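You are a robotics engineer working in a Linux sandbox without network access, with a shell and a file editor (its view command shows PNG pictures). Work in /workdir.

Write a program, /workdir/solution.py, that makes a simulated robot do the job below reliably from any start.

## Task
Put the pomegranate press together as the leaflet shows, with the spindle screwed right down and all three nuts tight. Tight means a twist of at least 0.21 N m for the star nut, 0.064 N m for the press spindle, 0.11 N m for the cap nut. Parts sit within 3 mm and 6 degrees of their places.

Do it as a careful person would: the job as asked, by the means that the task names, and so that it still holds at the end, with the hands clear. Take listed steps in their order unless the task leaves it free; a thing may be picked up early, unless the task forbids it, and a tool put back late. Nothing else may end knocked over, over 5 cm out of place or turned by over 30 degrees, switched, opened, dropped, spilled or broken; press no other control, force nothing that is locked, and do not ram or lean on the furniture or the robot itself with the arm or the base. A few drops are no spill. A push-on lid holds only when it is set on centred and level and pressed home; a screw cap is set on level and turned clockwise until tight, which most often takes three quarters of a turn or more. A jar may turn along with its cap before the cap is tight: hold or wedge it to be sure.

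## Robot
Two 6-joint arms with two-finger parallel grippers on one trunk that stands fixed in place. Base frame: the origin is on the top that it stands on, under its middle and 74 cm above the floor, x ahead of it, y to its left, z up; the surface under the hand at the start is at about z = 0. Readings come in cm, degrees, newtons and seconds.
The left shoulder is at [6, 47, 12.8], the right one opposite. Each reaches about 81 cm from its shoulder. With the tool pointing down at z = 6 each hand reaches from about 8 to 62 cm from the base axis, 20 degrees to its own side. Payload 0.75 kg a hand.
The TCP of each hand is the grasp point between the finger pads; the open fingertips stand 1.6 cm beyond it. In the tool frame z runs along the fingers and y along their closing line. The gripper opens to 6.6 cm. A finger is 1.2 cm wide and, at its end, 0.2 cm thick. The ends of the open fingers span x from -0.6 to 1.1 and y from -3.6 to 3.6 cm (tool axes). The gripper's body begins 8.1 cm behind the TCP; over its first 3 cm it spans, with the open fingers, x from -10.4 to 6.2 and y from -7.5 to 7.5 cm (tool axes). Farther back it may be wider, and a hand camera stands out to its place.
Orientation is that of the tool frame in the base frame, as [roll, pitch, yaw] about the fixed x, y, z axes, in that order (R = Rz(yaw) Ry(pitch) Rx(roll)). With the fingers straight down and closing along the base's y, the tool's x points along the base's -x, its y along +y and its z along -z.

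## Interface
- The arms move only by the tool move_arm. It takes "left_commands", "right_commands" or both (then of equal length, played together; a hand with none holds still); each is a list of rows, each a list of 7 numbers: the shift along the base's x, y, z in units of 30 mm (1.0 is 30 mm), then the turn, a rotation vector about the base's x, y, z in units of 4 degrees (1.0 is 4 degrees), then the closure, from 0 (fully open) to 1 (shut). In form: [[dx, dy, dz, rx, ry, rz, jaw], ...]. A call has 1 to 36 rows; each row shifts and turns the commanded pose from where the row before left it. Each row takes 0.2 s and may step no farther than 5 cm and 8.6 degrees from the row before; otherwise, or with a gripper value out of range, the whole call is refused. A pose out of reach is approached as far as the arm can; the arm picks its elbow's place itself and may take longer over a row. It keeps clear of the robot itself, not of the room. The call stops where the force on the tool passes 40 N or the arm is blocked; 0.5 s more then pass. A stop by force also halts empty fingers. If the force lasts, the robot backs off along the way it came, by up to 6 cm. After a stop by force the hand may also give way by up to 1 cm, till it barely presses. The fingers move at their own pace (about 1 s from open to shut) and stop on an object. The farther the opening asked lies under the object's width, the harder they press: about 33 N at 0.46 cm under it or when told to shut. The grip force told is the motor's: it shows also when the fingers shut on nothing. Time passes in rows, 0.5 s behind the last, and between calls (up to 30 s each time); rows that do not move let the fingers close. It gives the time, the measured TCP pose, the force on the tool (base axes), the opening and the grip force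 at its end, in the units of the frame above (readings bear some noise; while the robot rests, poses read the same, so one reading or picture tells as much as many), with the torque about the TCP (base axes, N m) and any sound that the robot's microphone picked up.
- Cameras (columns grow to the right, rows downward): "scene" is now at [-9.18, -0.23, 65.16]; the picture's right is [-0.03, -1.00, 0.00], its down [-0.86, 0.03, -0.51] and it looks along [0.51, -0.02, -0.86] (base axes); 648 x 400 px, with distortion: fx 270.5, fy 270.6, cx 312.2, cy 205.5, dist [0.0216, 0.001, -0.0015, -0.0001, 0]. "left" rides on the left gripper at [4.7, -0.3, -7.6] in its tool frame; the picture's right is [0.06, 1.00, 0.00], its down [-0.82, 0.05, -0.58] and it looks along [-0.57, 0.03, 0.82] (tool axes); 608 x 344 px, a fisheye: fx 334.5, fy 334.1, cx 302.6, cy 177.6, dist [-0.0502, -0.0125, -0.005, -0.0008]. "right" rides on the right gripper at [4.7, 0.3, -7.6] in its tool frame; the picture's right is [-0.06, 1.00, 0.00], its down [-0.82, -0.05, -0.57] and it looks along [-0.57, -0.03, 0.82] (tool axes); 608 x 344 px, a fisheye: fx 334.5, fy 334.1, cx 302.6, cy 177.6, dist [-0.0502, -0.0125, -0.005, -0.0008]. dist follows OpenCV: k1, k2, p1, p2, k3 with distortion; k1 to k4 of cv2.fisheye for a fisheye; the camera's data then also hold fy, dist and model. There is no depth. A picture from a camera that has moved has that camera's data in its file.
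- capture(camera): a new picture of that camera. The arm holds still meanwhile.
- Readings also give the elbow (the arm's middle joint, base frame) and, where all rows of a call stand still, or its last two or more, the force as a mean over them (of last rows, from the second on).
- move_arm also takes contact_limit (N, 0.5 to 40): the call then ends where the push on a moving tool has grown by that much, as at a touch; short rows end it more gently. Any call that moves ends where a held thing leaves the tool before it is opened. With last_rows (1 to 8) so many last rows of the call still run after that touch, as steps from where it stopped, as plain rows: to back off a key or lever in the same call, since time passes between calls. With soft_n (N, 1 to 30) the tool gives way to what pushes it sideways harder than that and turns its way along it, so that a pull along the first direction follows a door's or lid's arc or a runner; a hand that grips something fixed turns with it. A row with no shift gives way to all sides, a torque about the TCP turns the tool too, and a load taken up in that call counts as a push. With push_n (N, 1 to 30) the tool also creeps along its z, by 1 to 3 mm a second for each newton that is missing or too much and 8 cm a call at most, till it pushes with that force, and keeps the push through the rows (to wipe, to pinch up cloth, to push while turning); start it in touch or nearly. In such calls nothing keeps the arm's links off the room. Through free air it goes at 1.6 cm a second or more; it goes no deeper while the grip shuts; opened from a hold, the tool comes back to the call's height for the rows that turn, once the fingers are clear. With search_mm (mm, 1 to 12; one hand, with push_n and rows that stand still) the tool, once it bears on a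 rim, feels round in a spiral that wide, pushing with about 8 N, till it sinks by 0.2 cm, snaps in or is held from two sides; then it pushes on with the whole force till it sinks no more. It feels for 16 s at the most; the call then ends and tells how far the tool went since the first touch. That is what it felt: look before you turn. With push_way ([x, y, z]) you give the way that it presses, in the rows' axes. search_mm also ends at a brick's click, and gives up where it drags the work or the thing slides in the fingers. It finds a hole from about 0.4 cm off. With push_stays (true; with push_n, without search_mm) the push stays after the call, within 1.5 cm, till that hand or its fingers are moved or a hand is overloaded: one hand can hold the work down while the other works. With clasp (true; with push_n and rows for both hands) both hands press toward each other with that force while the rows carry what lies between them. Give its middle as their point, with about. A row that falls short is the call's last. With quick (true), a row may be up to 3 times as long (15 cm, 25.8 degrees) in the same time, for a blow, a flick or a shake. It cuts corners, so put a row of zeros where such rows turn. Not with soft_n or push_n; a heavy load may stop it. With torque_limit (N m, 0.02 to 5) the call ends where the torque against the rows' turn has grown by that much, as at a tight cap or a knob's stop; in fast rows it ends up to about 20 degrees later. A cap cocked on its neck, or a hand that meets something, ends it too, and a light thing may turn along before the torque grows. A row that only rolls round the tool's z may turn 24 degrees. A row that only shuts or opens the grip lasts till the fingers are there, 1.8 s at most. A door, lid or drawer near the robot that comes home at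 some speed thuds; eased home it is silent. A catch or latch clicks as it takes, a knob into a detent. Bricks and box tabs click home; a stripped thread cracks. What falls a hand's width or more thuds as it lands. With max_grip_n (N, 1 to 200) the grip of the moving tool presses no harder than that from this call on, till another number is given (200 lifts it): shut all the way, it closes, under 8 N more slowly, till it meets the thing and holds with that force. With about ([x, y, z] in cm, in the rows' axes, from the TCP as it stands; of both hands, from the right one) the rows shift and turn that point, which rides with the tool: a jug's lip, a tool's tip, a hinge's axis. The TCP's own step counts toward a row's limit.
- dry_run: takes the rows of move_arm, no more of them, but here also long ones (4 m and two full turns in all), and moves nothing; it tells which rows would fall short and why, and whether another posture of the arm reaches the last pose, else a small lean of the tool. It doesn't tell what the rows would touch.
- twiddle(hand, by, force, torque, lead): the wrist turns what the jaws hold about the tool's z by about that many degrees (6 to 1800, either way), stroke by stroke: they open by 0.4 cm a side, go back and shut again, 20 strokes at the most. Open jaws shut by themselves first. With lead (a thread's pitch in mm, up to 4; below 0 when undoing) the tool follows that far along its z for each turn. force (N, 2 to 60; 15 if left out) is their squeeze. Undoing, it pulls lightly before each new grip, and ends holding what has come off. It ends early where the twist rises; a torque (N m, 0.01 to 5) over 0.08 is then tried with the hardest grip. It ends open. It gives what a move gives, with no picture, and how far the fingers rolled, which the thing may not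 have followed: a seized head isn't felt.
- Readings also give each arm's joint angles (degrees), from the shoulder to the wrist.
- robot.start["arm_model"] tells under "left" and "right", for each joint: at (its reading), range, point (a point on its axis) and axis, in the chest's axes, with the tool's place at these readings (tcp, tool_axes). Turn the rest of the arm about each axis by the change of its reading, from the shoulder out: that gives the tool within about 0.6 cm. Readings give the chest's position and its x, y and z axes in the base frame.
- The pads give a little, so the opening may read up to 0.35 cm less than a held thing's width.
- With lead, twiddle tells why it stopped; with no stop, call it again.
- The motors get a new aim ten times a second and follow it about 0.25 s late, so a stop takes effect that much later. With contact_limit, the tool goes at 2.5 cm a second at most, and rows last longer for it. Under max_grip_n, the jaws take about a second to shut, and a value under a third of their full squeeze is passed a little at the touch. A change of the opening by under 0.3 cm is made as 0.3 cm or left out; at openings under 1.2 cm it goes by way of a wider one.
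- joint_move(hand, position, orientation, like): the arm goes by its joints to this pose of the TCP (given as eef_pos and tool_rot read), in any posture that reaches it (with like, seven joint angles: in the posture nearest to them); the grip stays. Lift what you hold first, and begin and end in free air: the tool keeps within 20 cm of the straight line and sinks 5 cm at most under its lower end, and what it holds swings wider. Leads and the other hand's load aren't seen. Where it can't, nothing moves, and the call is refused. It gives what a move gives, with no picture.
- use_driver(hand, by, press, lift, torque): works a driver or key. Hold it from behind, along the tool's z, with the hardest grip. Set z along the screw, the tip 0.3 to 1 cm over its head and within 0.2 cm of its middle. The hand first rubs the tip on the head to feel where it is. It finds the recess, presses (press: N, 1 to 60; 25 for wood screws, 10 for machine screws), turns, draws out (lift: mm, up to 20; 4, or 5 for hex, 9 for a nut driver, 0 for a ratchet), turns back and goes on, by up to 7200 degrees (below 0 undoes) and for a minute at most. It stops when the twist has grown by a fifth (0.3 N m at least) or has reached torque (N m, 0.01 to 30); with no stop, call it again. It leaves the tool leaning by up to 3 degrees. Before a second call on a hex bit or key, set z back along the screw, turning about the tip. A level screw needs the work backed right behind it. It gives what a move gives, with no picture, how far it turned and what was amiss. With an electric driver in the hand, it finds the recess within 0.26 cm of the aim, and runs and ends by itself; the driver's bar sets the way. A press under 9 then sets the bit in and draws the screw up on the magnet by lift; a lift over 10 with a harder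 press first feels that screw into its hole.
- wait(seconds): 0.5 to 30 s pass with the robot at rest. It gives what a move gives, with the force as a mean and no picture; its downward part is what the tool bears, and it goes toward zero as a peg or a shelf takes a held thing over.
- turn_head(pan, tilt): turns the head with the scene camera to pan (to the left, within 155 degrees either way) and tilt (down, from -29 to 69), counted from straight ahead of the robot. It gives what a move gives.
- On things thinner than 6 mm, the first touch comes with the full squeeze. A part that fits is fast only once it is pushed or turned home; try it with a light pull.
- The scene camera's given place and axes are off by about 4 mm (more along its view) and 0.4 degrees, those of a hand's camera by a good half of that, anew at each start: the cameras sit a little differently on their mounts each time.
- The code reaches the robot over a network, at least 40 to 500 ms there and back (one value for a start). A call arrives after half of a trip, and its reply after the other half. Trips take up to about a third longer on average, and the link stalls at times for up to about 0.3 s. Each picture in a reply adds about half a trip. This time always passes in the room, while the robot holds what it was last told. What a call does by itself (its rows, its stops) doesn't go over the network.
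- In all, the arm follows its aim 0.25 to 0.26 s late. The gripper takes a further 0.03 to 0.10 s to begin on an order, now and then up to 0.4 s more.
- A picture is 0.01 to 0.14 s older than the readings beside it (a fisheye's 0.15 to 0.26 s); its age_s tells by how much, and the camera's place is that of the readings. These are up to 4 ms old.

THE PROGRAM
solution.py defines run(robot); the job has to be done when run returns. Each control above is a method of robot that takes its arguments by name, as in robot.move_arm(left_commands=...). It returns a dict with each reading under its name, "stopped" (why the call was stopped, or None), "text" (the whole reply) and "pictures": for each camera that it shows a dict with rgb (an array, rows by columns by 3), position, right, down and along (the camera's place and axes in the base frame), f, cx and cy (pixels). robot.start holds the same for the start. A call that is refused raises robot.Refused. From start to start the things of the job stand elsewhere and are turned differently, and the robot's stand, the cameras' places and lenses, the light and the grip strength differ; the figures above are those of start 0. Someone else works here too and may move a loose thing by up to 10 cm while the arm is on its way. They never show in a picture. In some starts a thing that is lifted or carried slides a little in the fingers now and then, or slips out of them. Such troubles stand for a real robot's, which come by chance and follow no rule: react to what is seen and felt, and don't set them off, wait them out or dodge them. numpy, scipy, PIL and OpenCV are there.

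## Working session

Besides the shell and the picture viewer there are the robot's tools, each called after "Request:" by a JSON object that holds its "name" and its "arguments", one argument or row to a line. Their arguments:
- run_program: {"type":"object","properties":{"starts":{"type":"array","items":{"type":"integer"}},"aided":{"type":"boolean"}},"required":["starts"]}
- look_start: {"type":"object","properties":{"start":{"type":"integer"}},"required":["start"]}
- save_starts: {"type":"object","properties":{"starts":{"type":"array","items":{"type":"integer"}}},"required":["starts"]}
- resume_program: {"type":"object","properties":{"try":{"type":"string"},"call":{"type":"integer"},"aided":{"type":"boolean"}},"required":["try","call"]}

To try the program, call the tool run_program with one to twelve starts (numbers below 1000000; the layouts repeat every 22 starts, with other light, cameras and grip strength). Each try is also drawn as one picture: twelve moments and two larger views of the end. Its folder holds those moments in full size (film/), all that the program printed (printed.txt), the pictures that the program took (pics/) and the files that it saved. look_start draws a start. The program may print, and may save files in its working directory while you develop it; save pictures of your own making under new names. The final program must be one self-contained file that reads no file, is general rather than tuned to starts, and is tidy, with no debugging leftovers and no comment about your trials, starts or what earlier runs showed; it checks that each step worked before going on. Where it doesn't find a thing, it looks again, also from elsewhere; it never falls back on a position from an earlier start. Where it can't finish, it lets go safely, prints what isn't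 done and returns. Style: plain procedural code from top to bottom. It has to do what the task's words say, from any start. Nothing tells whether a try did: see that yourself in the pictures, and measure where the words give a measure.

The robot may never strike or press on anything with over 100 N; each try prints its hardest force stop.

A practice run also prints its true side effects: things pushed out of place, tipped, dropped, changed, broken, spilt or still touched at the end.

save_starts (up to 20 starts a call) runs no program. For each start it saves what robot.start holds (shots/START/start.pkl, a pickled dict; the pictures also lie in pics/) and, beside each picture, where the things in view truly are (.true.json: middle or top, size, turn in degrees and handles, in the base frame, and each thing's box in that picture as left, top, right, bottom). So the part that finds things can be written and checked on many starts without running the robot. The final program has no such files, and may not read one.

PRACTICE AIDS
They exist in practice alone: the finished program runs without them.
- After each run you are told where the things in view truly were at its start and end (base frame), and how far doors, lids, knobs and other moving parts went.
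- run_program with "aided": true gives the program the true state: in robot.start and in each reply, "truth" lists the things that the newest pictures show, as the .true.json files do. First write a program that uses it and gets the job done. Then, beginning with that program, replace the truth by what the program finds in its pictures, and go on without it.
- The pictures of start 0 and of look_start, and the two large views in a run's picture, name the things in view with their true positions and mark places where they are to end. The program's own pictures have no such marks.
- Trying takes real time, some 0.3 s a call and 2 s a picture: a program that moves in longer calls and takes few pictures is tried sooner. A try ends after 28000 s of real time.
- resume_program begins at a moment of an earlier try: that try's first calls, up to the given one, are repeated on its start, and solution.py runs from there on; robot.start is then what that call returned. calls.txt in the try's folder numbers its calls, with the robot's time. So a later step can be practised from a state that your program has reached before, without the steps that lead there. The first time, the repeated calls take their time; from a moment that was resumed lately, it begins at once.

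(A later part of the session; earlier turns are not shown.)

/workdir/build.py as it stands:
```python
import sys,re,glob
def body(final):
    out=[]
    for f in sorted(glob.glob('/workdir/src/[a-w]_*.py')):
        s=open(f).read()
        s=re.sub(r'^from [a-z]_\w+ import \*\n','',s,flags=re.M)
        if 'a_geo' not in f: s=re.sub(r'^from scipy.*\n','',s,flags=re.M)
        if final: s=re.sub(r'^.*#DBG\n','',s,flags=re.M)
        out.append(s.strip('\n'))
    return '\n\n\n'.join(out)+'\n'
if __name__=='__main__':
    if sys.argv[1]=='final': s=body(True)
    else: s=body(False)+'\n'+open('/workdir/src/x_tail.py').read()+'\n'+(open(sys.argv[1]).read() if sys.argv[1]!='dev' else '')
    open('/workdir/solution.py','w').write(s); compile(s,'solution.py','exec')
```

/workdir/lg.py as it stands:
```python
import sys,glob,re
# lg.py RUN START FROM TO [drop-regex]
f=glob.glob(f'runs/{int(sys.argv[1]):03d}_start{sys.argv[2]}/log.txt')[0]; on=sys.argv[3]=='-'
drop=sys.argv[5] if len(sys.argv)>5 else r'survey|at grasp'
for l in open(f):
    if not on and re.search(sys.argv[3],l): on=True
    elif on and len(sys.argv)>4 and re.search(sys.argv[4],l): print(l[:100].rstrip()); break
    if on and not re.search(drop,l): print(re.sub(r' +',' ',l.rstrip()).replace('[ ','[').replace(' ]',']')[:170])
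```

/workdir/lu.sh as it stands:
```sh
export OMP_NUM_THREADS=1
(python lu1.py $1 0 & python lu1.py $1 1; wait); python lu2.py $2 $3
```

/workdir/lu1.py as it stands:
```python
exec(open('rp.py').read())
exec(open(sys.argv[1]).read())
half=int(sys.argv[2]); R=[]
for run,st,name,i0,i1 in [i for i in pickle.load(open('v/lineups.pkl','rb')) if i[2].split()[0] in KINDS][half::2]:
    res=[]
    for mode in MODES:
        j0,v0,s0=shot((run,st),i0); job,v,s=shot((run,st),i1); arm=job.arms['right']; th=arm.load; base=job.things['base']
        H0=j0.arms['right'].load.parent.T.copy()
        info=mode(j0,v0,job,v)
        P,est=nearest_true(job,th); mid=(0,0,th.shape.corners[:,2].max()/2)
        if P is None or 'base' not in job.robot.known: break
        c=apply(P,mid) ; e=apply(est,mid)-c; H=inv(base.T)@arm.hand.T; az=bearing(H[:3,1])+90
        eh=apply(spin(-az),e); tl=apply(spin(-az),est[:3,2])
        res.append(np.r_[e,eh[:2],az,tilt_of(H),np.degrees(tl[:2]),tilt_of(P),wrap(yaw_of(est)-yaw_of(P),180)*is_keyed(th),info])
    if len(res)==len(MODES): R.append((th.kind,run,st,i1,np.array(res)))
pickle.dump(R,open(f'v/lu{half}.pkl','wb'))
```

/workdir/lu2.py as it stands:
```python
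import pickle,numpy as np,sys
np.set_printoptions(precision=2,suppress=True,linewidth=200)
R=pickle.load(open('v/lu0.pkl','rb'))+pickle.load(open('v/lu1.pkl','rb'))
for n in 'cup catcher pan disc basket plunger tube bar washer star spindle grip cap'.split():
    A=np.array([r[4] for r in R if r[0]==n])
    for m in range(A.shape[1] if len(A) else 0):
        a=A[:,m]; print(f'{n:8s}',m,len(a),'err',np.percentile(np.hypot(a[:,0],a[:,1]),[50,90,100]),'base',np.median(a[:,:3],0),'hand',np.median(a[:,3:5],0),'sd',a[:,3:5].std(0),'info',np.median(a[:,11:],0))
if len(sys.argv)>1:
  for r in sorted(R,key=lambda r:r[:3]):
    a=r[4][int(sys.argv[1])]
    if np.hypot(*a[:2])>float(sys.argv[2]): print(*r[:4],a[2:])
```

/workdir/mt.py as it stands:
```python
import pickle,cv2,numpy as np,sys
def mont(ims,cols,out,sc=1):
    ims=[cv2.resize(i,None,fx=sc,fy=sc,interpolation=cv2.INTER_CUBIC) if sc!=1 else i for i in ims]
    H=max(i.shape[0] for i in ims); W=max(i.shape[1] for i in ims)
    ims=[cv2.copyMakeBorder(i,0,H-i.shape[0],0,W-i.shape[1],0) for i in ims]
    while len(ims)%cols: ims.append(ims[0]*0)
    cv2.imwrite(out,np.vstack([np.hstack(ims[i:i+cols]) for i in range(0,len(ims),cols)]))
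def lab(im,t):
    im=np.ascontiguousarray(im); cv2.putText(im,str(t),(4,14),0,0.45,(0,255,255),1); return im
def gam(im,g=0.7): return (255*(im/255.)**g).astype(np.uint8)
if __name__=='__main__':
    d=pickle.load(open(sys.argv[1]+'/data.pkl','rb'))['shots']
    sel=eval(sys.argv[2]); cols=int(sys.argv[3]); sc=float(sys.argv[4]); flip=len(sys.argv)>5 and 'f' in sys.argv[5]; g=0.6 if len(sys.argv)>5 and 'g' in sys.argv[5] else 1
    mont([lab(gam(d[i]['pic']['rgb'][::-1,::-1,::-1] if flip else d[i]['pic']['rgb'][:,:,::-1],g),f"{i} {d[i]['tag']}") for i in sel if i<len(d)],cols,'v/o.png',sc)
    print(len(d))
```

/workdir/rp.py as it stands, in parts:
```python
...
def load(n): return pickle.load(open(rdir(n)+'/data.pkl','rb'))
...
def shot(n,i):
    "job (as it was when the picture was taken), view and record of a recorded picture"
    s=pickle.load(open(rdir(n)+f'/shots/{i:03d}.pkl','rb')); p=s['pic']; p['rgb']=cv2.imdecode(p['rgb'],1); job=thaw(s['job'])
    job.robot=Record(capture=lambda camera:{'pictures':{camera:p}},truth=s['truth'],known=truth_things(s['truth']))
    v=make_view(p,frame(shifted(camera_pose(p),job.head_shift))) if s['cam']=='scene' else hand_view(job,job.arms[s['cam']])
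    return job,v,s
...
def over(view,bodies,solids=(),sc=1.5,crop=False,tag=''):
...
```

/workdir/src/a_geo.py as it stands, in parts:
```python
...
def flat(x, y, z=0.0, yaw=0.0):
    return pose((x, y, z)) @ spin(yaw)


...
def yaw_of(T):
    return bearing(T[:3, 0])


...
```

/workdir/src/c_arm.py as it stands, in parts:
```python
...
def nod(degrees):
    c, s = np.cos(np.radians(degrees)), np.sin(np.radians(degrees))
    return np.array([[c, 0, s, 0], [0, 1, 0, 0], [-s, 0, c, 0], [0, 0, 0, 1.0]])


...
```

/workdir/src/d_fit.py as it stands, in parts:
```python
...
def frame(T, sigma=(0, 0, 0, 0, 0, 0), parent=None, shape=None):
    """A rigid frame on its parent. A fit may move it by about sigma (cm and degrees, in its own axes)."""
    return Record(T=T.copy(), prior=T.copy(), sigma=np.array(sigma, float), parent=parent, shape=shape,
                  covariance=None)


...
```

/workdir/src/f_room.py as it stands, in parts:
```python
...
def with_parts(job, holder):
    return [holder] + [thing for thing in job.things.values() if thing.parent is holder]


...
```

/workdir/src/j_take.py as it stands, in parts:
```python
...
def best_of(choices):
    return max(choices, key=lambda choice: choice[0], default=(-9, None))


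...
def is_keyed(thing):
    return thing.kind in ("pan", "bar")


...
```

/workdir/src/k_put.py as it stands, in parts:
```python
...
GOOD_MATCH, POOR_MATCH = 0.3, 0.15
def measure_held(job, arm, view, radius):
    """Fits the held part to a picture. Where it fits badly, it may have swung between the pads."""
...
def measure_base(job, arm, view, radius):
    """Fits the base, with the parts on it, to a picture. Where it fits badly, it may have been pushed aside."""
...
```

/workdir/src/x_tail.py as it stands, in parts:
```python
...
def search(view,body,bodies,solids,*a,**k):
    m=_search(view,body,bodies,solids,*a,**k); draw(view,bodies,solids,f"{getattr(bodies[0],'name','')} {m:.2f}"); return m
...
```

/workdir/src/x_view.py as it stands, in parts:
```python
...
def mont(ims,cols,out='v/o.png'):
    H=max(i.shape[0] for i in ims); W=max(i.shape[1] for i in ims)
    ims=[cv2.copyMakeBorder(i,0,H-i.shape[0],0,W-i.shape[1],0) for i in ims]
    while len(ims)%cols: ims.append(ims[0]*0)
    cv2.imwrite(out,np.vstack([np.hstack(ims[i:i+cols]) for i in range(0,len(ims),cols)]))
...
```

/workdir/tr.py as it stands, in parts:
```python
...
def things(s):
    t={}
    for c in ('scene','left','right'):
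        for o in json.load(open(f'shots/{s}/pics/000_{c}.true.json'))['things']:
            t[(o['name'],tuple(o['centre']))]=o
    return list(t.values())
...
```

```bash
cd /workdir && python lg.py 23 95 '== tube 2' '== bar' 'survey'; python - <<'E'
exec(open('rp.py').read())
ims=[]
for run,st,i in ((23,95,89),(23,95,90),(23,88,86),(23,93,82)):
    job,v,s=shot((run,st),i); arm=job.arms['right']; h=measure_held(job,arm,v,.25); b=measure_base(job,arm,v,.25)
    ims.append(over(v,with_parts(job,job.things['base'])+[arm.load],tag=f'{st} {i} {h:.2f} {b:.2f}'))
    print([ (o['name'],o['centre'],o['yaw'],o['tilt']) for o in s['truth'] if o['name'] in('crossbar','press base')])
mont(ims,2,'v/o.png')
E
```

```text
== tube 2 call 410 shot 83 t=918.4
 grasp 3.0
 look 0.48 0.39 [-0.04 0.08 -0.06] 0
 look 0.53 0.64 [-0. 0.03 0.08] 0
 look 0.57 0.66 [0. 0.01 -0.04] 0
 at grasp [-0.1 0.14 0.02] [0.12 -0.13 -0.02 -0.14 0.11 -0.09]
 gap 3.19 28.1
 line up 0.58 0.54 [0.22 -0. 0.72 0.18 -0.04 0.01]
 est-true (mid) [0.57 0.13 -0.03] tilt 0.1 0.0 yaw -1.3
 down 2.58 0.13 3.23 [-0.02 -0.12] [0.5, 1.3, 15.0]
 down 2.58 0.22 3.23 [-0.14 -0.08] [0.6, -0.6, 11.1]
 down 2.58 0.35 3.22 [-0.13 -0.07] [-1.6, -1.3, 5.1]
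 down 2.58 0.55 3.19 [-0.02 -0.07] [-1.7, -0.7, 8.6]
 line up 0.59 0.56 [0.2 -0.01 0.65 0.1 1.75 0.19]
 est-true (mid) [0.55 0.14 -0.] tilt 0.4 0.0 yaw -2.0
 down 2.58 0.13 3.3 [0.01 -0.1] [1.4, 1.7, 16.0]
 down 2.58 0.22 3.3 [0.02 -0.13] [-1.3, 0.0, 8.1]
 down 2.58 0.35 3.29 [0.01 -0.05] [-1.3, -1.9, 5.8]
 down 2.58 0.55 3.25 [-0. -0.1] [2.6, 2.7, 12.9]
 line up 0.57 0.59 [0.16 -0.01 0.61 -0.07 3.95 0.22]
 est-true (mid) [0.58 0.06 -0.03] tilt 0.2 0.0 yaw -2.1
 down 2.58 0.13 3.3 [0.01 -0.2] [-2.4, -1.3, 8.0]
 down 2.58 0.22 3.29 [-0.1 -0.14] [-3.9, -2.3, 5.0]
 down 2.58 0.35 3.28 [-0.12 -0.16] [2.0, 2.3, 11.7]
 down 2.58 0.55 3.26 [-0.07 -0.09] [-0.8, -0.9, 7.3]
Trouble: the bar does not go into its place.
 grasp 3.0
 look 0.52 0.64 [0.08 -0.1 -0.02] 1
 look 0.57 0.85 [0.01 -0.01 0.01] 0
 look 0.56 0.65 [0.01 0. -0.01] 0
 at grasp [0.13 -0.05 -0.07] [0.04 -0.14 0.08 0.2 0.01 0.03]
 gap 3.19 28.0
 line up 0.59 0.55 [0.28 -0. 0.71 0.39 -0.33 0.1]
 est-true (mid) [0.48 0.05 -0.06] tilt 0.1 0.0 yaw -1.2
 down 2.58 0.13 3.23 [-0.02 0.03] [-3.1, -2.0, 8.4]
 down 2.58 0.22 3.22 [-0.06 0.07] [-6.2, -6.0, 4.2]
 down 2.58 0.35 3.21 [-0.22 0.05] [2.0, 0.3, 11.0]
 down 2.58 0.55 3.18 [-0.07 0.05] [-4.4, -4.4, 2.1]
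 line up 0.59 0.56 [0.26 -0.01 0.63 0.18 1.23 0.3]
 est-true (mid) [0.41 0.09 -0.07] tilt 0.2 0.0 yaw -1.4
 down 2.58 0.13 3.24 [0.02 0.03] [-4.0, -4.7, 0.3]
 down 2.58 0.22 3.23 [-0.03 0.05] [-0.6, -0.4, 7.4]
 down 2.58 0.35 2.8 [-0.17 0.38] [-4.2, -5.2, 0.2]
 level 0.58 0.59 [-0.01 -0. 0.03 -0.1 0.88 0.02]
 down 1.88 0 2.09 [-0.13 0.35] [9.6, 4.2, 0.6]
 down 0.98 0.16 1.21 [-0.15 0.37] [-2.1, -3.5, -0.3]
 down -0.3 0 0.15 [-0.17 0.37] [8.9, 4.4, 3.2]
 seated 0.50@0.06 0.37@0.12 0.18@0.79 [0.18 -0.01] | true [-0.06 -0.03 15.8] tilt 0 yaw -180 base [39.6 -17.4 -103.]
== bar call 517 shot 103 t=1234.6
[('press base', [36.3, -16.6, 9.5], -103.0, 0), ('crossbar', [39.5, -16.7, 21.7], -103.0, 0)]
[('press base', [36.3, -16.6, 9.5], -103.0, 0), ('crossbar', [39.4, -16.8, 20.7], -101.0, 0)]
[('press base', [27.3, -10.2, 9.5], -88.0, 0), ('crossbar', [30.9, -9.8, 20.5], 95.0, 0)]
[('press base', [32.3, -15.6, 9.5], 8.0, 0), ('crossbar', [32.4, -12.2, 20.5], 6.0, 0)]
```

View /workdir/v/o.png

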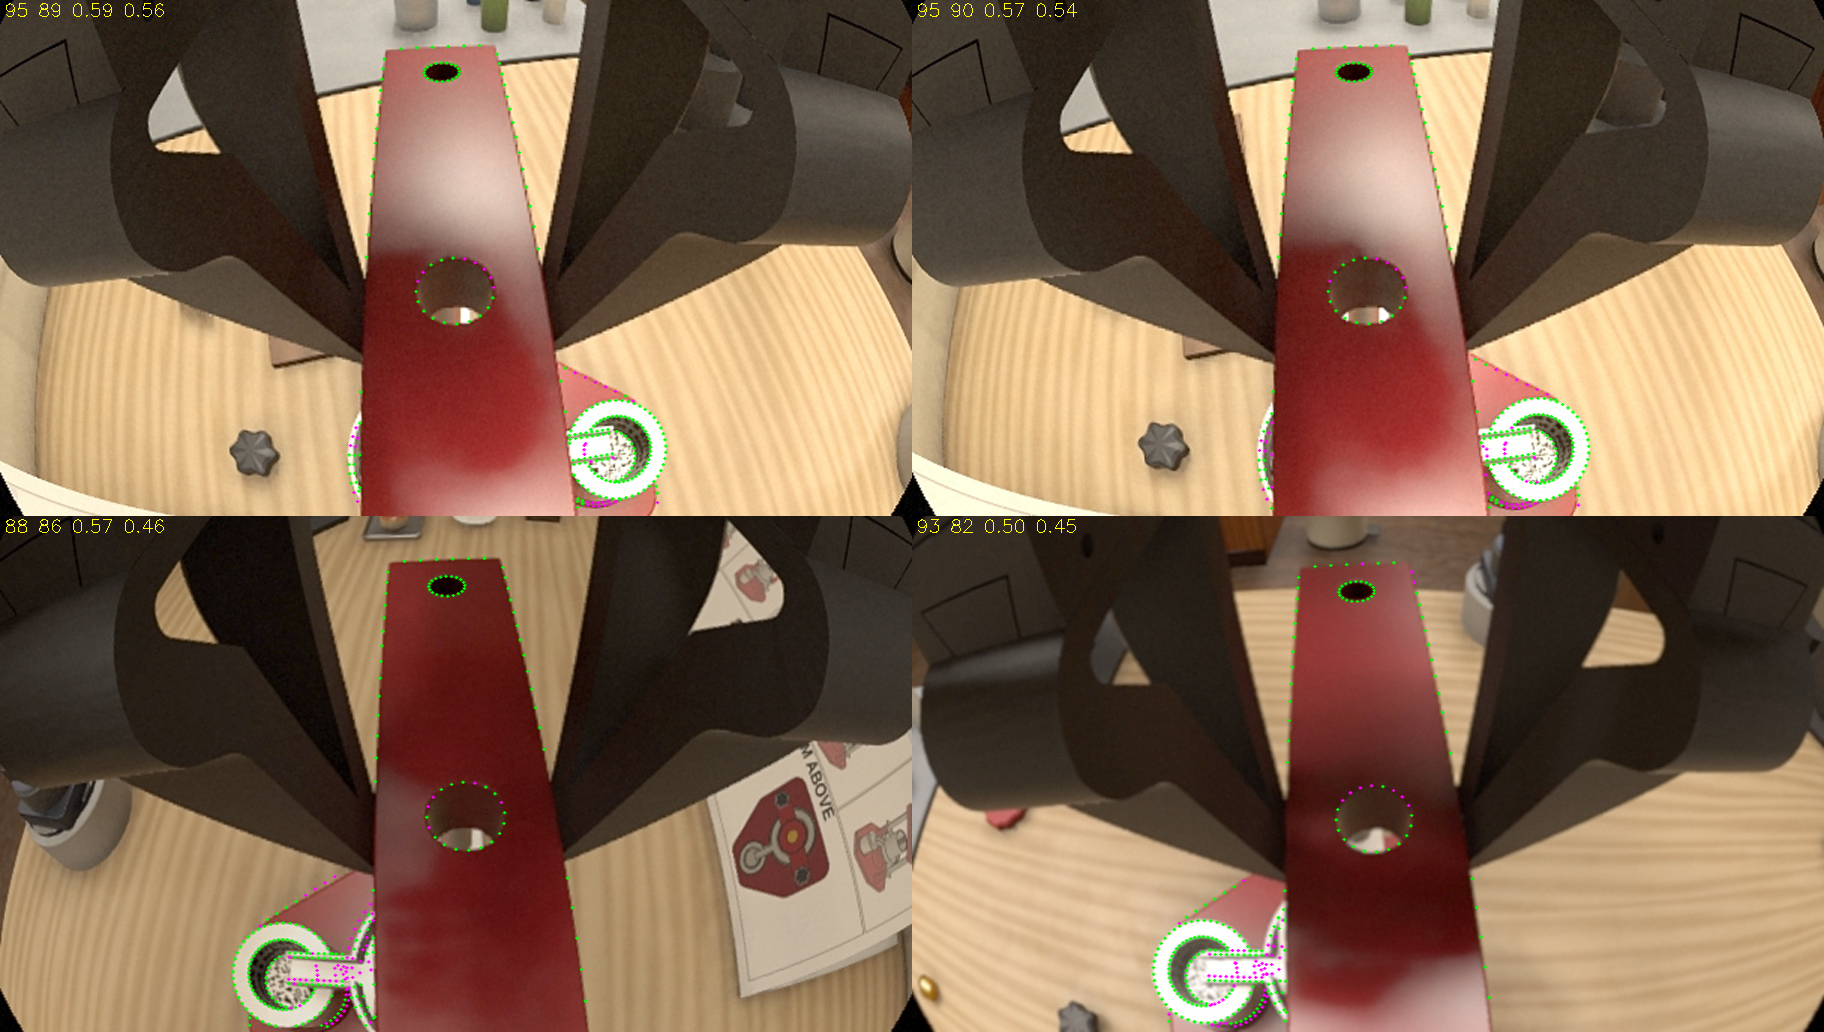

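```bash
cd /workdir && cat > m1.py <<'E'
KINDS='cup catcher disc basket plunger tube bar washer star grip cap'.split()
def held2(job,arm,view,radius,tight):
    hold,found=arm.load.parent,[]; start=hold.T
    for sig,swing,w in [(tight,0,1),([.2,.1,.2,1.5,3,3],0,.85)]+[([.2,.1,.2,1.5,3,3],s,.7) for s in (-7,7,-15,15,-25,25)]:
        if swing and max(f[1] for f in found[:2])>GOOD_MATCH: break
        hold.prior=hold.T=start@nod(swing); hold.sigma=np.array(sig)
        m=search(view,hold,[arm.load],[],radius); found.append((m*w,m,hold.T,len(found)))
    _,m,hold.T,k=best_of(found); hold.sigma=np.zeros(6); return m,k
def base2(job,arm,view,radius,sig,big=.12,small=.05):
    base=job.things['base']
    parts=[frame(t.T,[big if t.kind in ('catcher','basket','plunger','disc','cup') else small]*2+[.05,0,0,.5*is_keyed(t)],base,t.shape) for t in with_parts(job,base)[1:]]
    base.prior=base.T=flat(*base.T[:2,3],0,yaw_of(base.T)); base.sigma=np.array(sig)
    m=search(view,base,[base]+parts,[arm.load],radius); base.sigma=np.zeros(6); return m
def cur(j0,v0,job,v):
    arm=job.arms['right']; h=measure_held(job,arm,v,.25); b=measure_base(job,arm,v,.25)
    return h,b,0
def mk(tight,s1,s2,**k):
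    def f(j0,v0,job,v):
        a0=j0.arms['right']; held2(j0,a0,v0,.7,tight); base2(j0,a0,v0,.8,s1,**k)
        arm=job.arms['right']; arm.load.parent.T=a0.load.parent.T; job.things['base'].T=j0.things['base'].T
        h,n=held2(job,arm,v,.25,tight); b=base2(job,arm,v,.25,s2,**k)
        return h,b,n
    return f
T1=[.1,.05,.1,.5,.4,2]
MODES=[cur,mk(T1,[.8,.8,.12,.25,.25,1.6],[.25,.25,.12,.25,.25,.5]),mk(T1,[.5,.5,.12,.1,.1,.5],[.1,.1,.12,.1,.1,.2]),mk(T1,[.8,.8,.3,1,1,1.6],[.25,.25,.3,1,1,.5])]
E
time sh lu.sh m1.py
```

```text
cup      0 24 err [0.15 0.21 0.27] base [0.   0.08 0.17] hand [ 0.14 -0.03] sd [0.09 0.06] info [0.37 0.44 0.  ]
cup      1 24 err [0.16 0.21 0.27] base [0.01 0.08 0.17] hand [ 0.14 -0.03] sd [0.08 0.06] info [0.37 0.44 0.  ]
cup      2 24 err [0.14 0.2  0.26] base [0.01 0.07 0.17] hand [ 0.13 -0.03] sd [0.07 0.06] info [0.37 0.45 0.  ]
cup      3 24 err [0.16 0.25 0.31] base [0.   0.07 0.18] hand [ 0.15 -0.02] sd [0.1  0.08] info [0.37 0.45 0.  ]
catcher  0 23 err [0.08 0.13 0.18] base [ 0.03 -0.01  0.09] hand [ 0.01 -0.03] sd [0.06 0.06] info [0.42 0.43 0.  ]
catcher  1 23 err [0.09 0.16 0.19] base [ 0.07 -0.01  0.07] hand [ 0.02 -0.05] sd [0.08 0.06] info [0.41 0.44 0.  ]
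catcher  2 23 err [0.1  0.15 0.19] base [ 0.05 -0.01  0.07] hand [ 0.   -0.05] sd [0.08 0.07] info [0.41 0.43 0.  ]
catcher  3 23 err [0.1  0.16 0.18] base [ 0.05 -0.02  0.03] hand [ 0.03 -0.03] sd [0.09 0.06] info [0.41 0.45 0.  ]
disc     0 21 err [0.07 0.17 0.73] base [ 0.02 -0.   -0.03] hand [ 0.03 -0.01] sd [0.17 0.08] info [0.45 0.42 0.  ]
disc     1 21 err [0.07 0.14 0.25] base [ 0.01 -0.01  0.  ] hand [0.02 0.01] sd [0.07 0.07] info [0.45 0.48 0.  ]
disc     2 21 err [0.07 0.15 0.25] base [ 0.01 -0.03 -0.  ] hand [ 0.01 -0.  ] sd [0.07 0.07] info [0.45 0.49 0.  ]
disc     3 21 err [0.07 0.14 0.26] base [-0.   -0.01  0.  ] hand [0.02 0.02] sd [0.07 0.07] info [0.45 0.48 0.  ]
basket   0 20 err [0.12 0.21 0.5 ] base [ 0.02 -0.01  0.13] hand [ 0.06 -0.05] sd [0.11 0.09] info [0.46 0.43 0.  ]
basket   1 20 err [0.11 0.17 0.46] base [ 0.03 -0.    0.12] hand [ 0.05 -0.04] sd [0.1  0.07] info [0.45 0.49 0.  ]
basket   2 20 err [0.1  0.16 0.43] base [ 0.02 -0.    0.12] hand [ 0.05 -0.03] sd [0.09 0.08] info [0.45 0.49 0.  ]
basket   3 20 err [0.11 0.18 0.44] base [ 0.01 -0.02  0.12] hand [ 0.04 -0.04] sd [0.11 0.08] info [0.45 0.49 0.  ]
plunger  0 19 err [0.14 0.28 0.43] base [0.   0.04 0.05] hand [ 0.1  -0.06] sd [0.11 0.09] info [0.39 0.43 0.  ]
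plunger  1 19 err [0.11 0.2  0.35] base [-0.02  0.03  0.03] hand [ 0.07 -0.03] sd [0.1  0.06] info [0.37 0.52 0.  ]
plunger  2 19 err [0.09 0.2  0.35] base [-0.    0.02  0.03] hand [ 0.07 -0.02] sd [0.1  0.06] info [0.37 0.5  0.  ]
plunger  3 19 err [0.12 0.28 0.34] base [-0.01  0.04  0.01] hand [ 0.09 -0.03] sd [0.11 0.06] info [0.37 0.52 0.  ]
tube     0 37 err [0.12 0.22 0.28] base [0.03 0.01 0.  ] hand [-0.01 -0.02] sd [0.11 0.09] info [0.38 0.48 0.  ]
tube     1 37 err [0.1  0.17 0.21] base [ 0.02  0.03 -0.03] hand [-0.06 -0.01] sd [0.08 0.06] info [0.36 0.52 0.  ]
tube     2 37 err [0.1  0.16 0.23] base [ 0.04  0.03 -0.04] hand [-0.05 -0.04] sd [0.08 0.07] info [0.36 0.52 0.  ]
tube     3 37 err [0.1 0.2 0.3] base [ 0.02  0.03 -0.04] hand [-0.04 -0.01] sd [0.11 0.05] info [0.36 0.52 0.  ]
bar      0 18 err [0.27 0.51 0.58] base [ 0.05  0.01 -0.02] hand [-0.14 -0.02] sd [0.27 0.1 ] info [0.57 0.48 0.  ]
bar      1 18 err [0.13 0.24 0.29] base [ 0.04  0.01 -0.02] hand [-0.09 -0.02] sd [0.13 0.09] info [0.57 0.53 0.  ]
bar      2 18 err [0.15 0.44 0.5 ] base [ 0.06  0.01 -0.02] hand [-0.08 -0.01] sd [0.22 0.08] info [0.57 0.53 0.  ]
bar      3 18 err [0.2  0.36 0.42] base [ 0.09  0.   -0.06] hand [-0.1  -0.04] sd [0.19 0.12] info [0.57 0.53 0.  ]
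washer   0 39 err [0.1  0.21 0.26] base [ 0.03 -0.02 -0.07] hand [-0.03 -0.03] sd [0.1  0.07] info [0.38 0.42 0.  ]
washer   1 39 err [0.1  0.19 0.47] base [ 0.03 -0.   -0.06] hand [-0.04 -0.02] sd [0.12 0.07] info [0.38 0.49 0.  ]
washer   2 39 err [0.1  0.2  0.57] base [ 0.03 -0.03 -0.07] hand [-0.05 -0.03] sd [0.13 0.06] info [0.38 0.48 0.  ]
washer   3 39 err [0.09 0.2  0.45] base [ 0.03 -0.02 -0.05] hand [-0.03 -0.01] sd [0.11 0.07] info [0.38 0.49 0.  ]
star     0 27 err [0.1  0.17 0.23] base [0.02 0.02 0.04] hand [ 0.03 -0.01] sd [0.07 0.09] info [0.47 0.39 0.  ]
star     1 27 err [0.09 0.15 0.7 ] base [ 0.02 -0.    0.01] hand [ 0.01 -0.01] sd [0.15 0.07] info [0.47 0.47 0.  ]
star     2 27 err [0.1  0.16 0.7 ] base [0.03 0.01 0.03] hand [ 0.01 -0.03] sd [0.15 0.08] info [0.47 0.46 0.  ]
star     3 27 err [0.08 0.17 0.79] base [0.02 0.01 0.  ] hand [-0.   -0.01] sd [0.16 0.08] info [0.47 0.47 0.  ]
grip     0 7 err [0.17 0.22 0.25] base [0.15 0.   0.11] hand [ 0.1  -0.06] sd [0.14 0.07] info [0.39 0.42 0.  ]
grip     1 7 err [0.12 0.16 0.17] base [0.1  0.01 0.07] hand [ 0.05 -0.04] sd [0.08 0.08] info [0.4 0.5 0. ]
grip     2 7 err [0.11 0.15 0.16] base [0.08 0.01 0.08] hand [ 0.03 -0.07] sd [0.08 0.07] info [0.4  0.51 0.  ]
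grip     3 7 err [0.14 0.21 0.29] base [-0.01  0.01  0.04] hand [-0.03 -0.03] sd [0.08 0.11] info [0.4 0.5 0. ]
cap      0 3 err [0.06 0.09 0.1 ] base [ 0.06 -0.01  0.02] hand [-0.01 -0.06] sd [0.02 0.05] info [0.35 0.31 0.  ]
cap      1 3 err [0.07 0.1  0.11] base [ 0.06 -0.03  0.03] hand [-0.07 -0.06] sd [0.02 0.04] info [0.34 0.38 0.  ]
cap      2 3 err [0.09 0.11 0.11] base [ 0.06 -0.03  0.04] hand [-0.09 -0.06] sd [0.03 0.02] info [0.34 0.34 0.  ]
cap      3 3 err [0.07 0.1  0.11] base [ 0.05 -0.04 -0.02] hand [-0.04 -0.05] sd [0.02 0.06] info [0.34 0.38 0.  ]
real	1m48.067s
user	3m24.052s
sys	0m0.699s
```

```bash
cd /workdir && python lu2.py 1 0.2 | tail -22
```

```text
bar 21 81 89 [ -0.05  -0.19   0.14  -1.34 179.31   0.09   0.01   0.     1.06   0.52   0.44   0.  ]
bar 23 88 89 [ -0.08   0.23  -0.09   0.99 175.42   0.1   -0.02   0.    -2.02   0.57   0.51   0.  ]
bar 23 93 82 [  0.    -0.2    0.09  -1.92 179.11  -0.01  -0.07   0.     0.21   0.5    0.49   0.  ]
bar 23 95 92 [ -0.09  -0.29  -0.01 182.35 176.32   0.06  -0.18   0.     0.05   0.59   0.62   0.  ]
bar 23 95 90 [ -0.09  -0.23  -0.06 182.9  178.65  -0.16   0.28   0.     0.62   0.57   0.58   0.  ]
bar 23 101 94 [  0.    -0.11   0.2   -0.48 179.56  -0.33   0.17   0.     0.48   0.61   0.5    0.  ]
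basket 21 76 57 [  1.06   0.37  -0.28  -1.03 178.87  -2.12  -0.34   3.     0.     0.23   0.36   1.  ]
cup 21 66 16 [  0.46   0.27  -0.03  60.36 179.33  -0.21   0.14   2.     0.     0.32   0.48   0.  ]
cup 23 95 18 [  0.2    0.14   0.16  59.67 179.61  -0.33   0.12   1.     0.     0.39   0.57   0.  ]
cup 23 103 16 [  0.27   0.19  -0.14  75.7  178.47   0.     0.06   1.     0.     0.33   0.43   0.  ]
cup 23 106 16 [  0.23   0.18  -0.1   60.41 178.98  -0.02   0.68   1.     0.     0.35   0.48   0.  ]
cup 23 109 16 [  0.18   0.21  -0.02  89.91 179.28  -0.24  -0.06   0.    -0.     0.36   0.49   0.  ]
disc 23 89 54 [ -0.04   0.17  -0.17 224.53 179.67  -0.42   0.2    1.     0.     0.42   0.47   0.  ]
disc 23 104 60 [ -1.15   0.21   0.14 225.27 176.99 -13.78  -0.09  19.     0.     0.22   0.43   0.  ]
plunger 21 81 67 [ -0.04   0.34  -0.08  90.15 179.26  -0.56   0.19   2.    -0.     0.36   0.52   0.  ]
plunger 23 93 64 [ -0.07   0.31   0.06 119.42 179.6   -0.48  -0.01   1.     0.     0.37   0.43   0.  ]
star 21 66 112 [  0.    -0.7   -0.05 104.96 179.45  -0.33  -0.26   0.     0.     0.53   0.26   0.  ]
tube 21 76 69 [ -0.03  -0.21  -0.01 209.55 179.57   0.15   0.03   1.    -0.     0.32   0.4    0.  ]
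washer 21 81 95 [ -0.09  -0.13  -0.19 -14.95 160.11  -0.17   0.16   0.     0.     0.29   0.42   0.  ]
washer 21 81 101 [ -0.     0.21   0.07 119.06 179.41   0.41   0.39   1.     0.     0.34   0.48   0.  ]
washer 23 88 96 [ -0.03   0.47  -0.01  31.1  179.6    0.01   0.45   1.    -0.     0.45   0.47   0.  ]
washer 23 103 105 [ -0.06  -0.16   0.14 225.63 174.54  -1.95   0.48   3.     0.     0.32   0.48   0.  ]
```

```bash
cd /workdir && cat > q1.py <<'E'
exec(open('rp.py').read()); exec(open('m1.py').read())
ims=[]
for run,st,i in ((21,66,112),(23,88,96),(21,81,67)):
    j0,v0,s0=shot((run,st),i-1); job,v,s=shot((run,st),i); r=MODES[1](j0,v0,job,v)
    for j,w in ((j0,v0),(job,v)):
        arm=j.arms['right']; ims.append(over(w,with_parts(j,j.things['base'])+[arm.load],tag=f'{st} {i} {np.round(r,2)}'))
mont(ims,2,'v/o.png')
E
python q1.py
```

```text
(no output)
```

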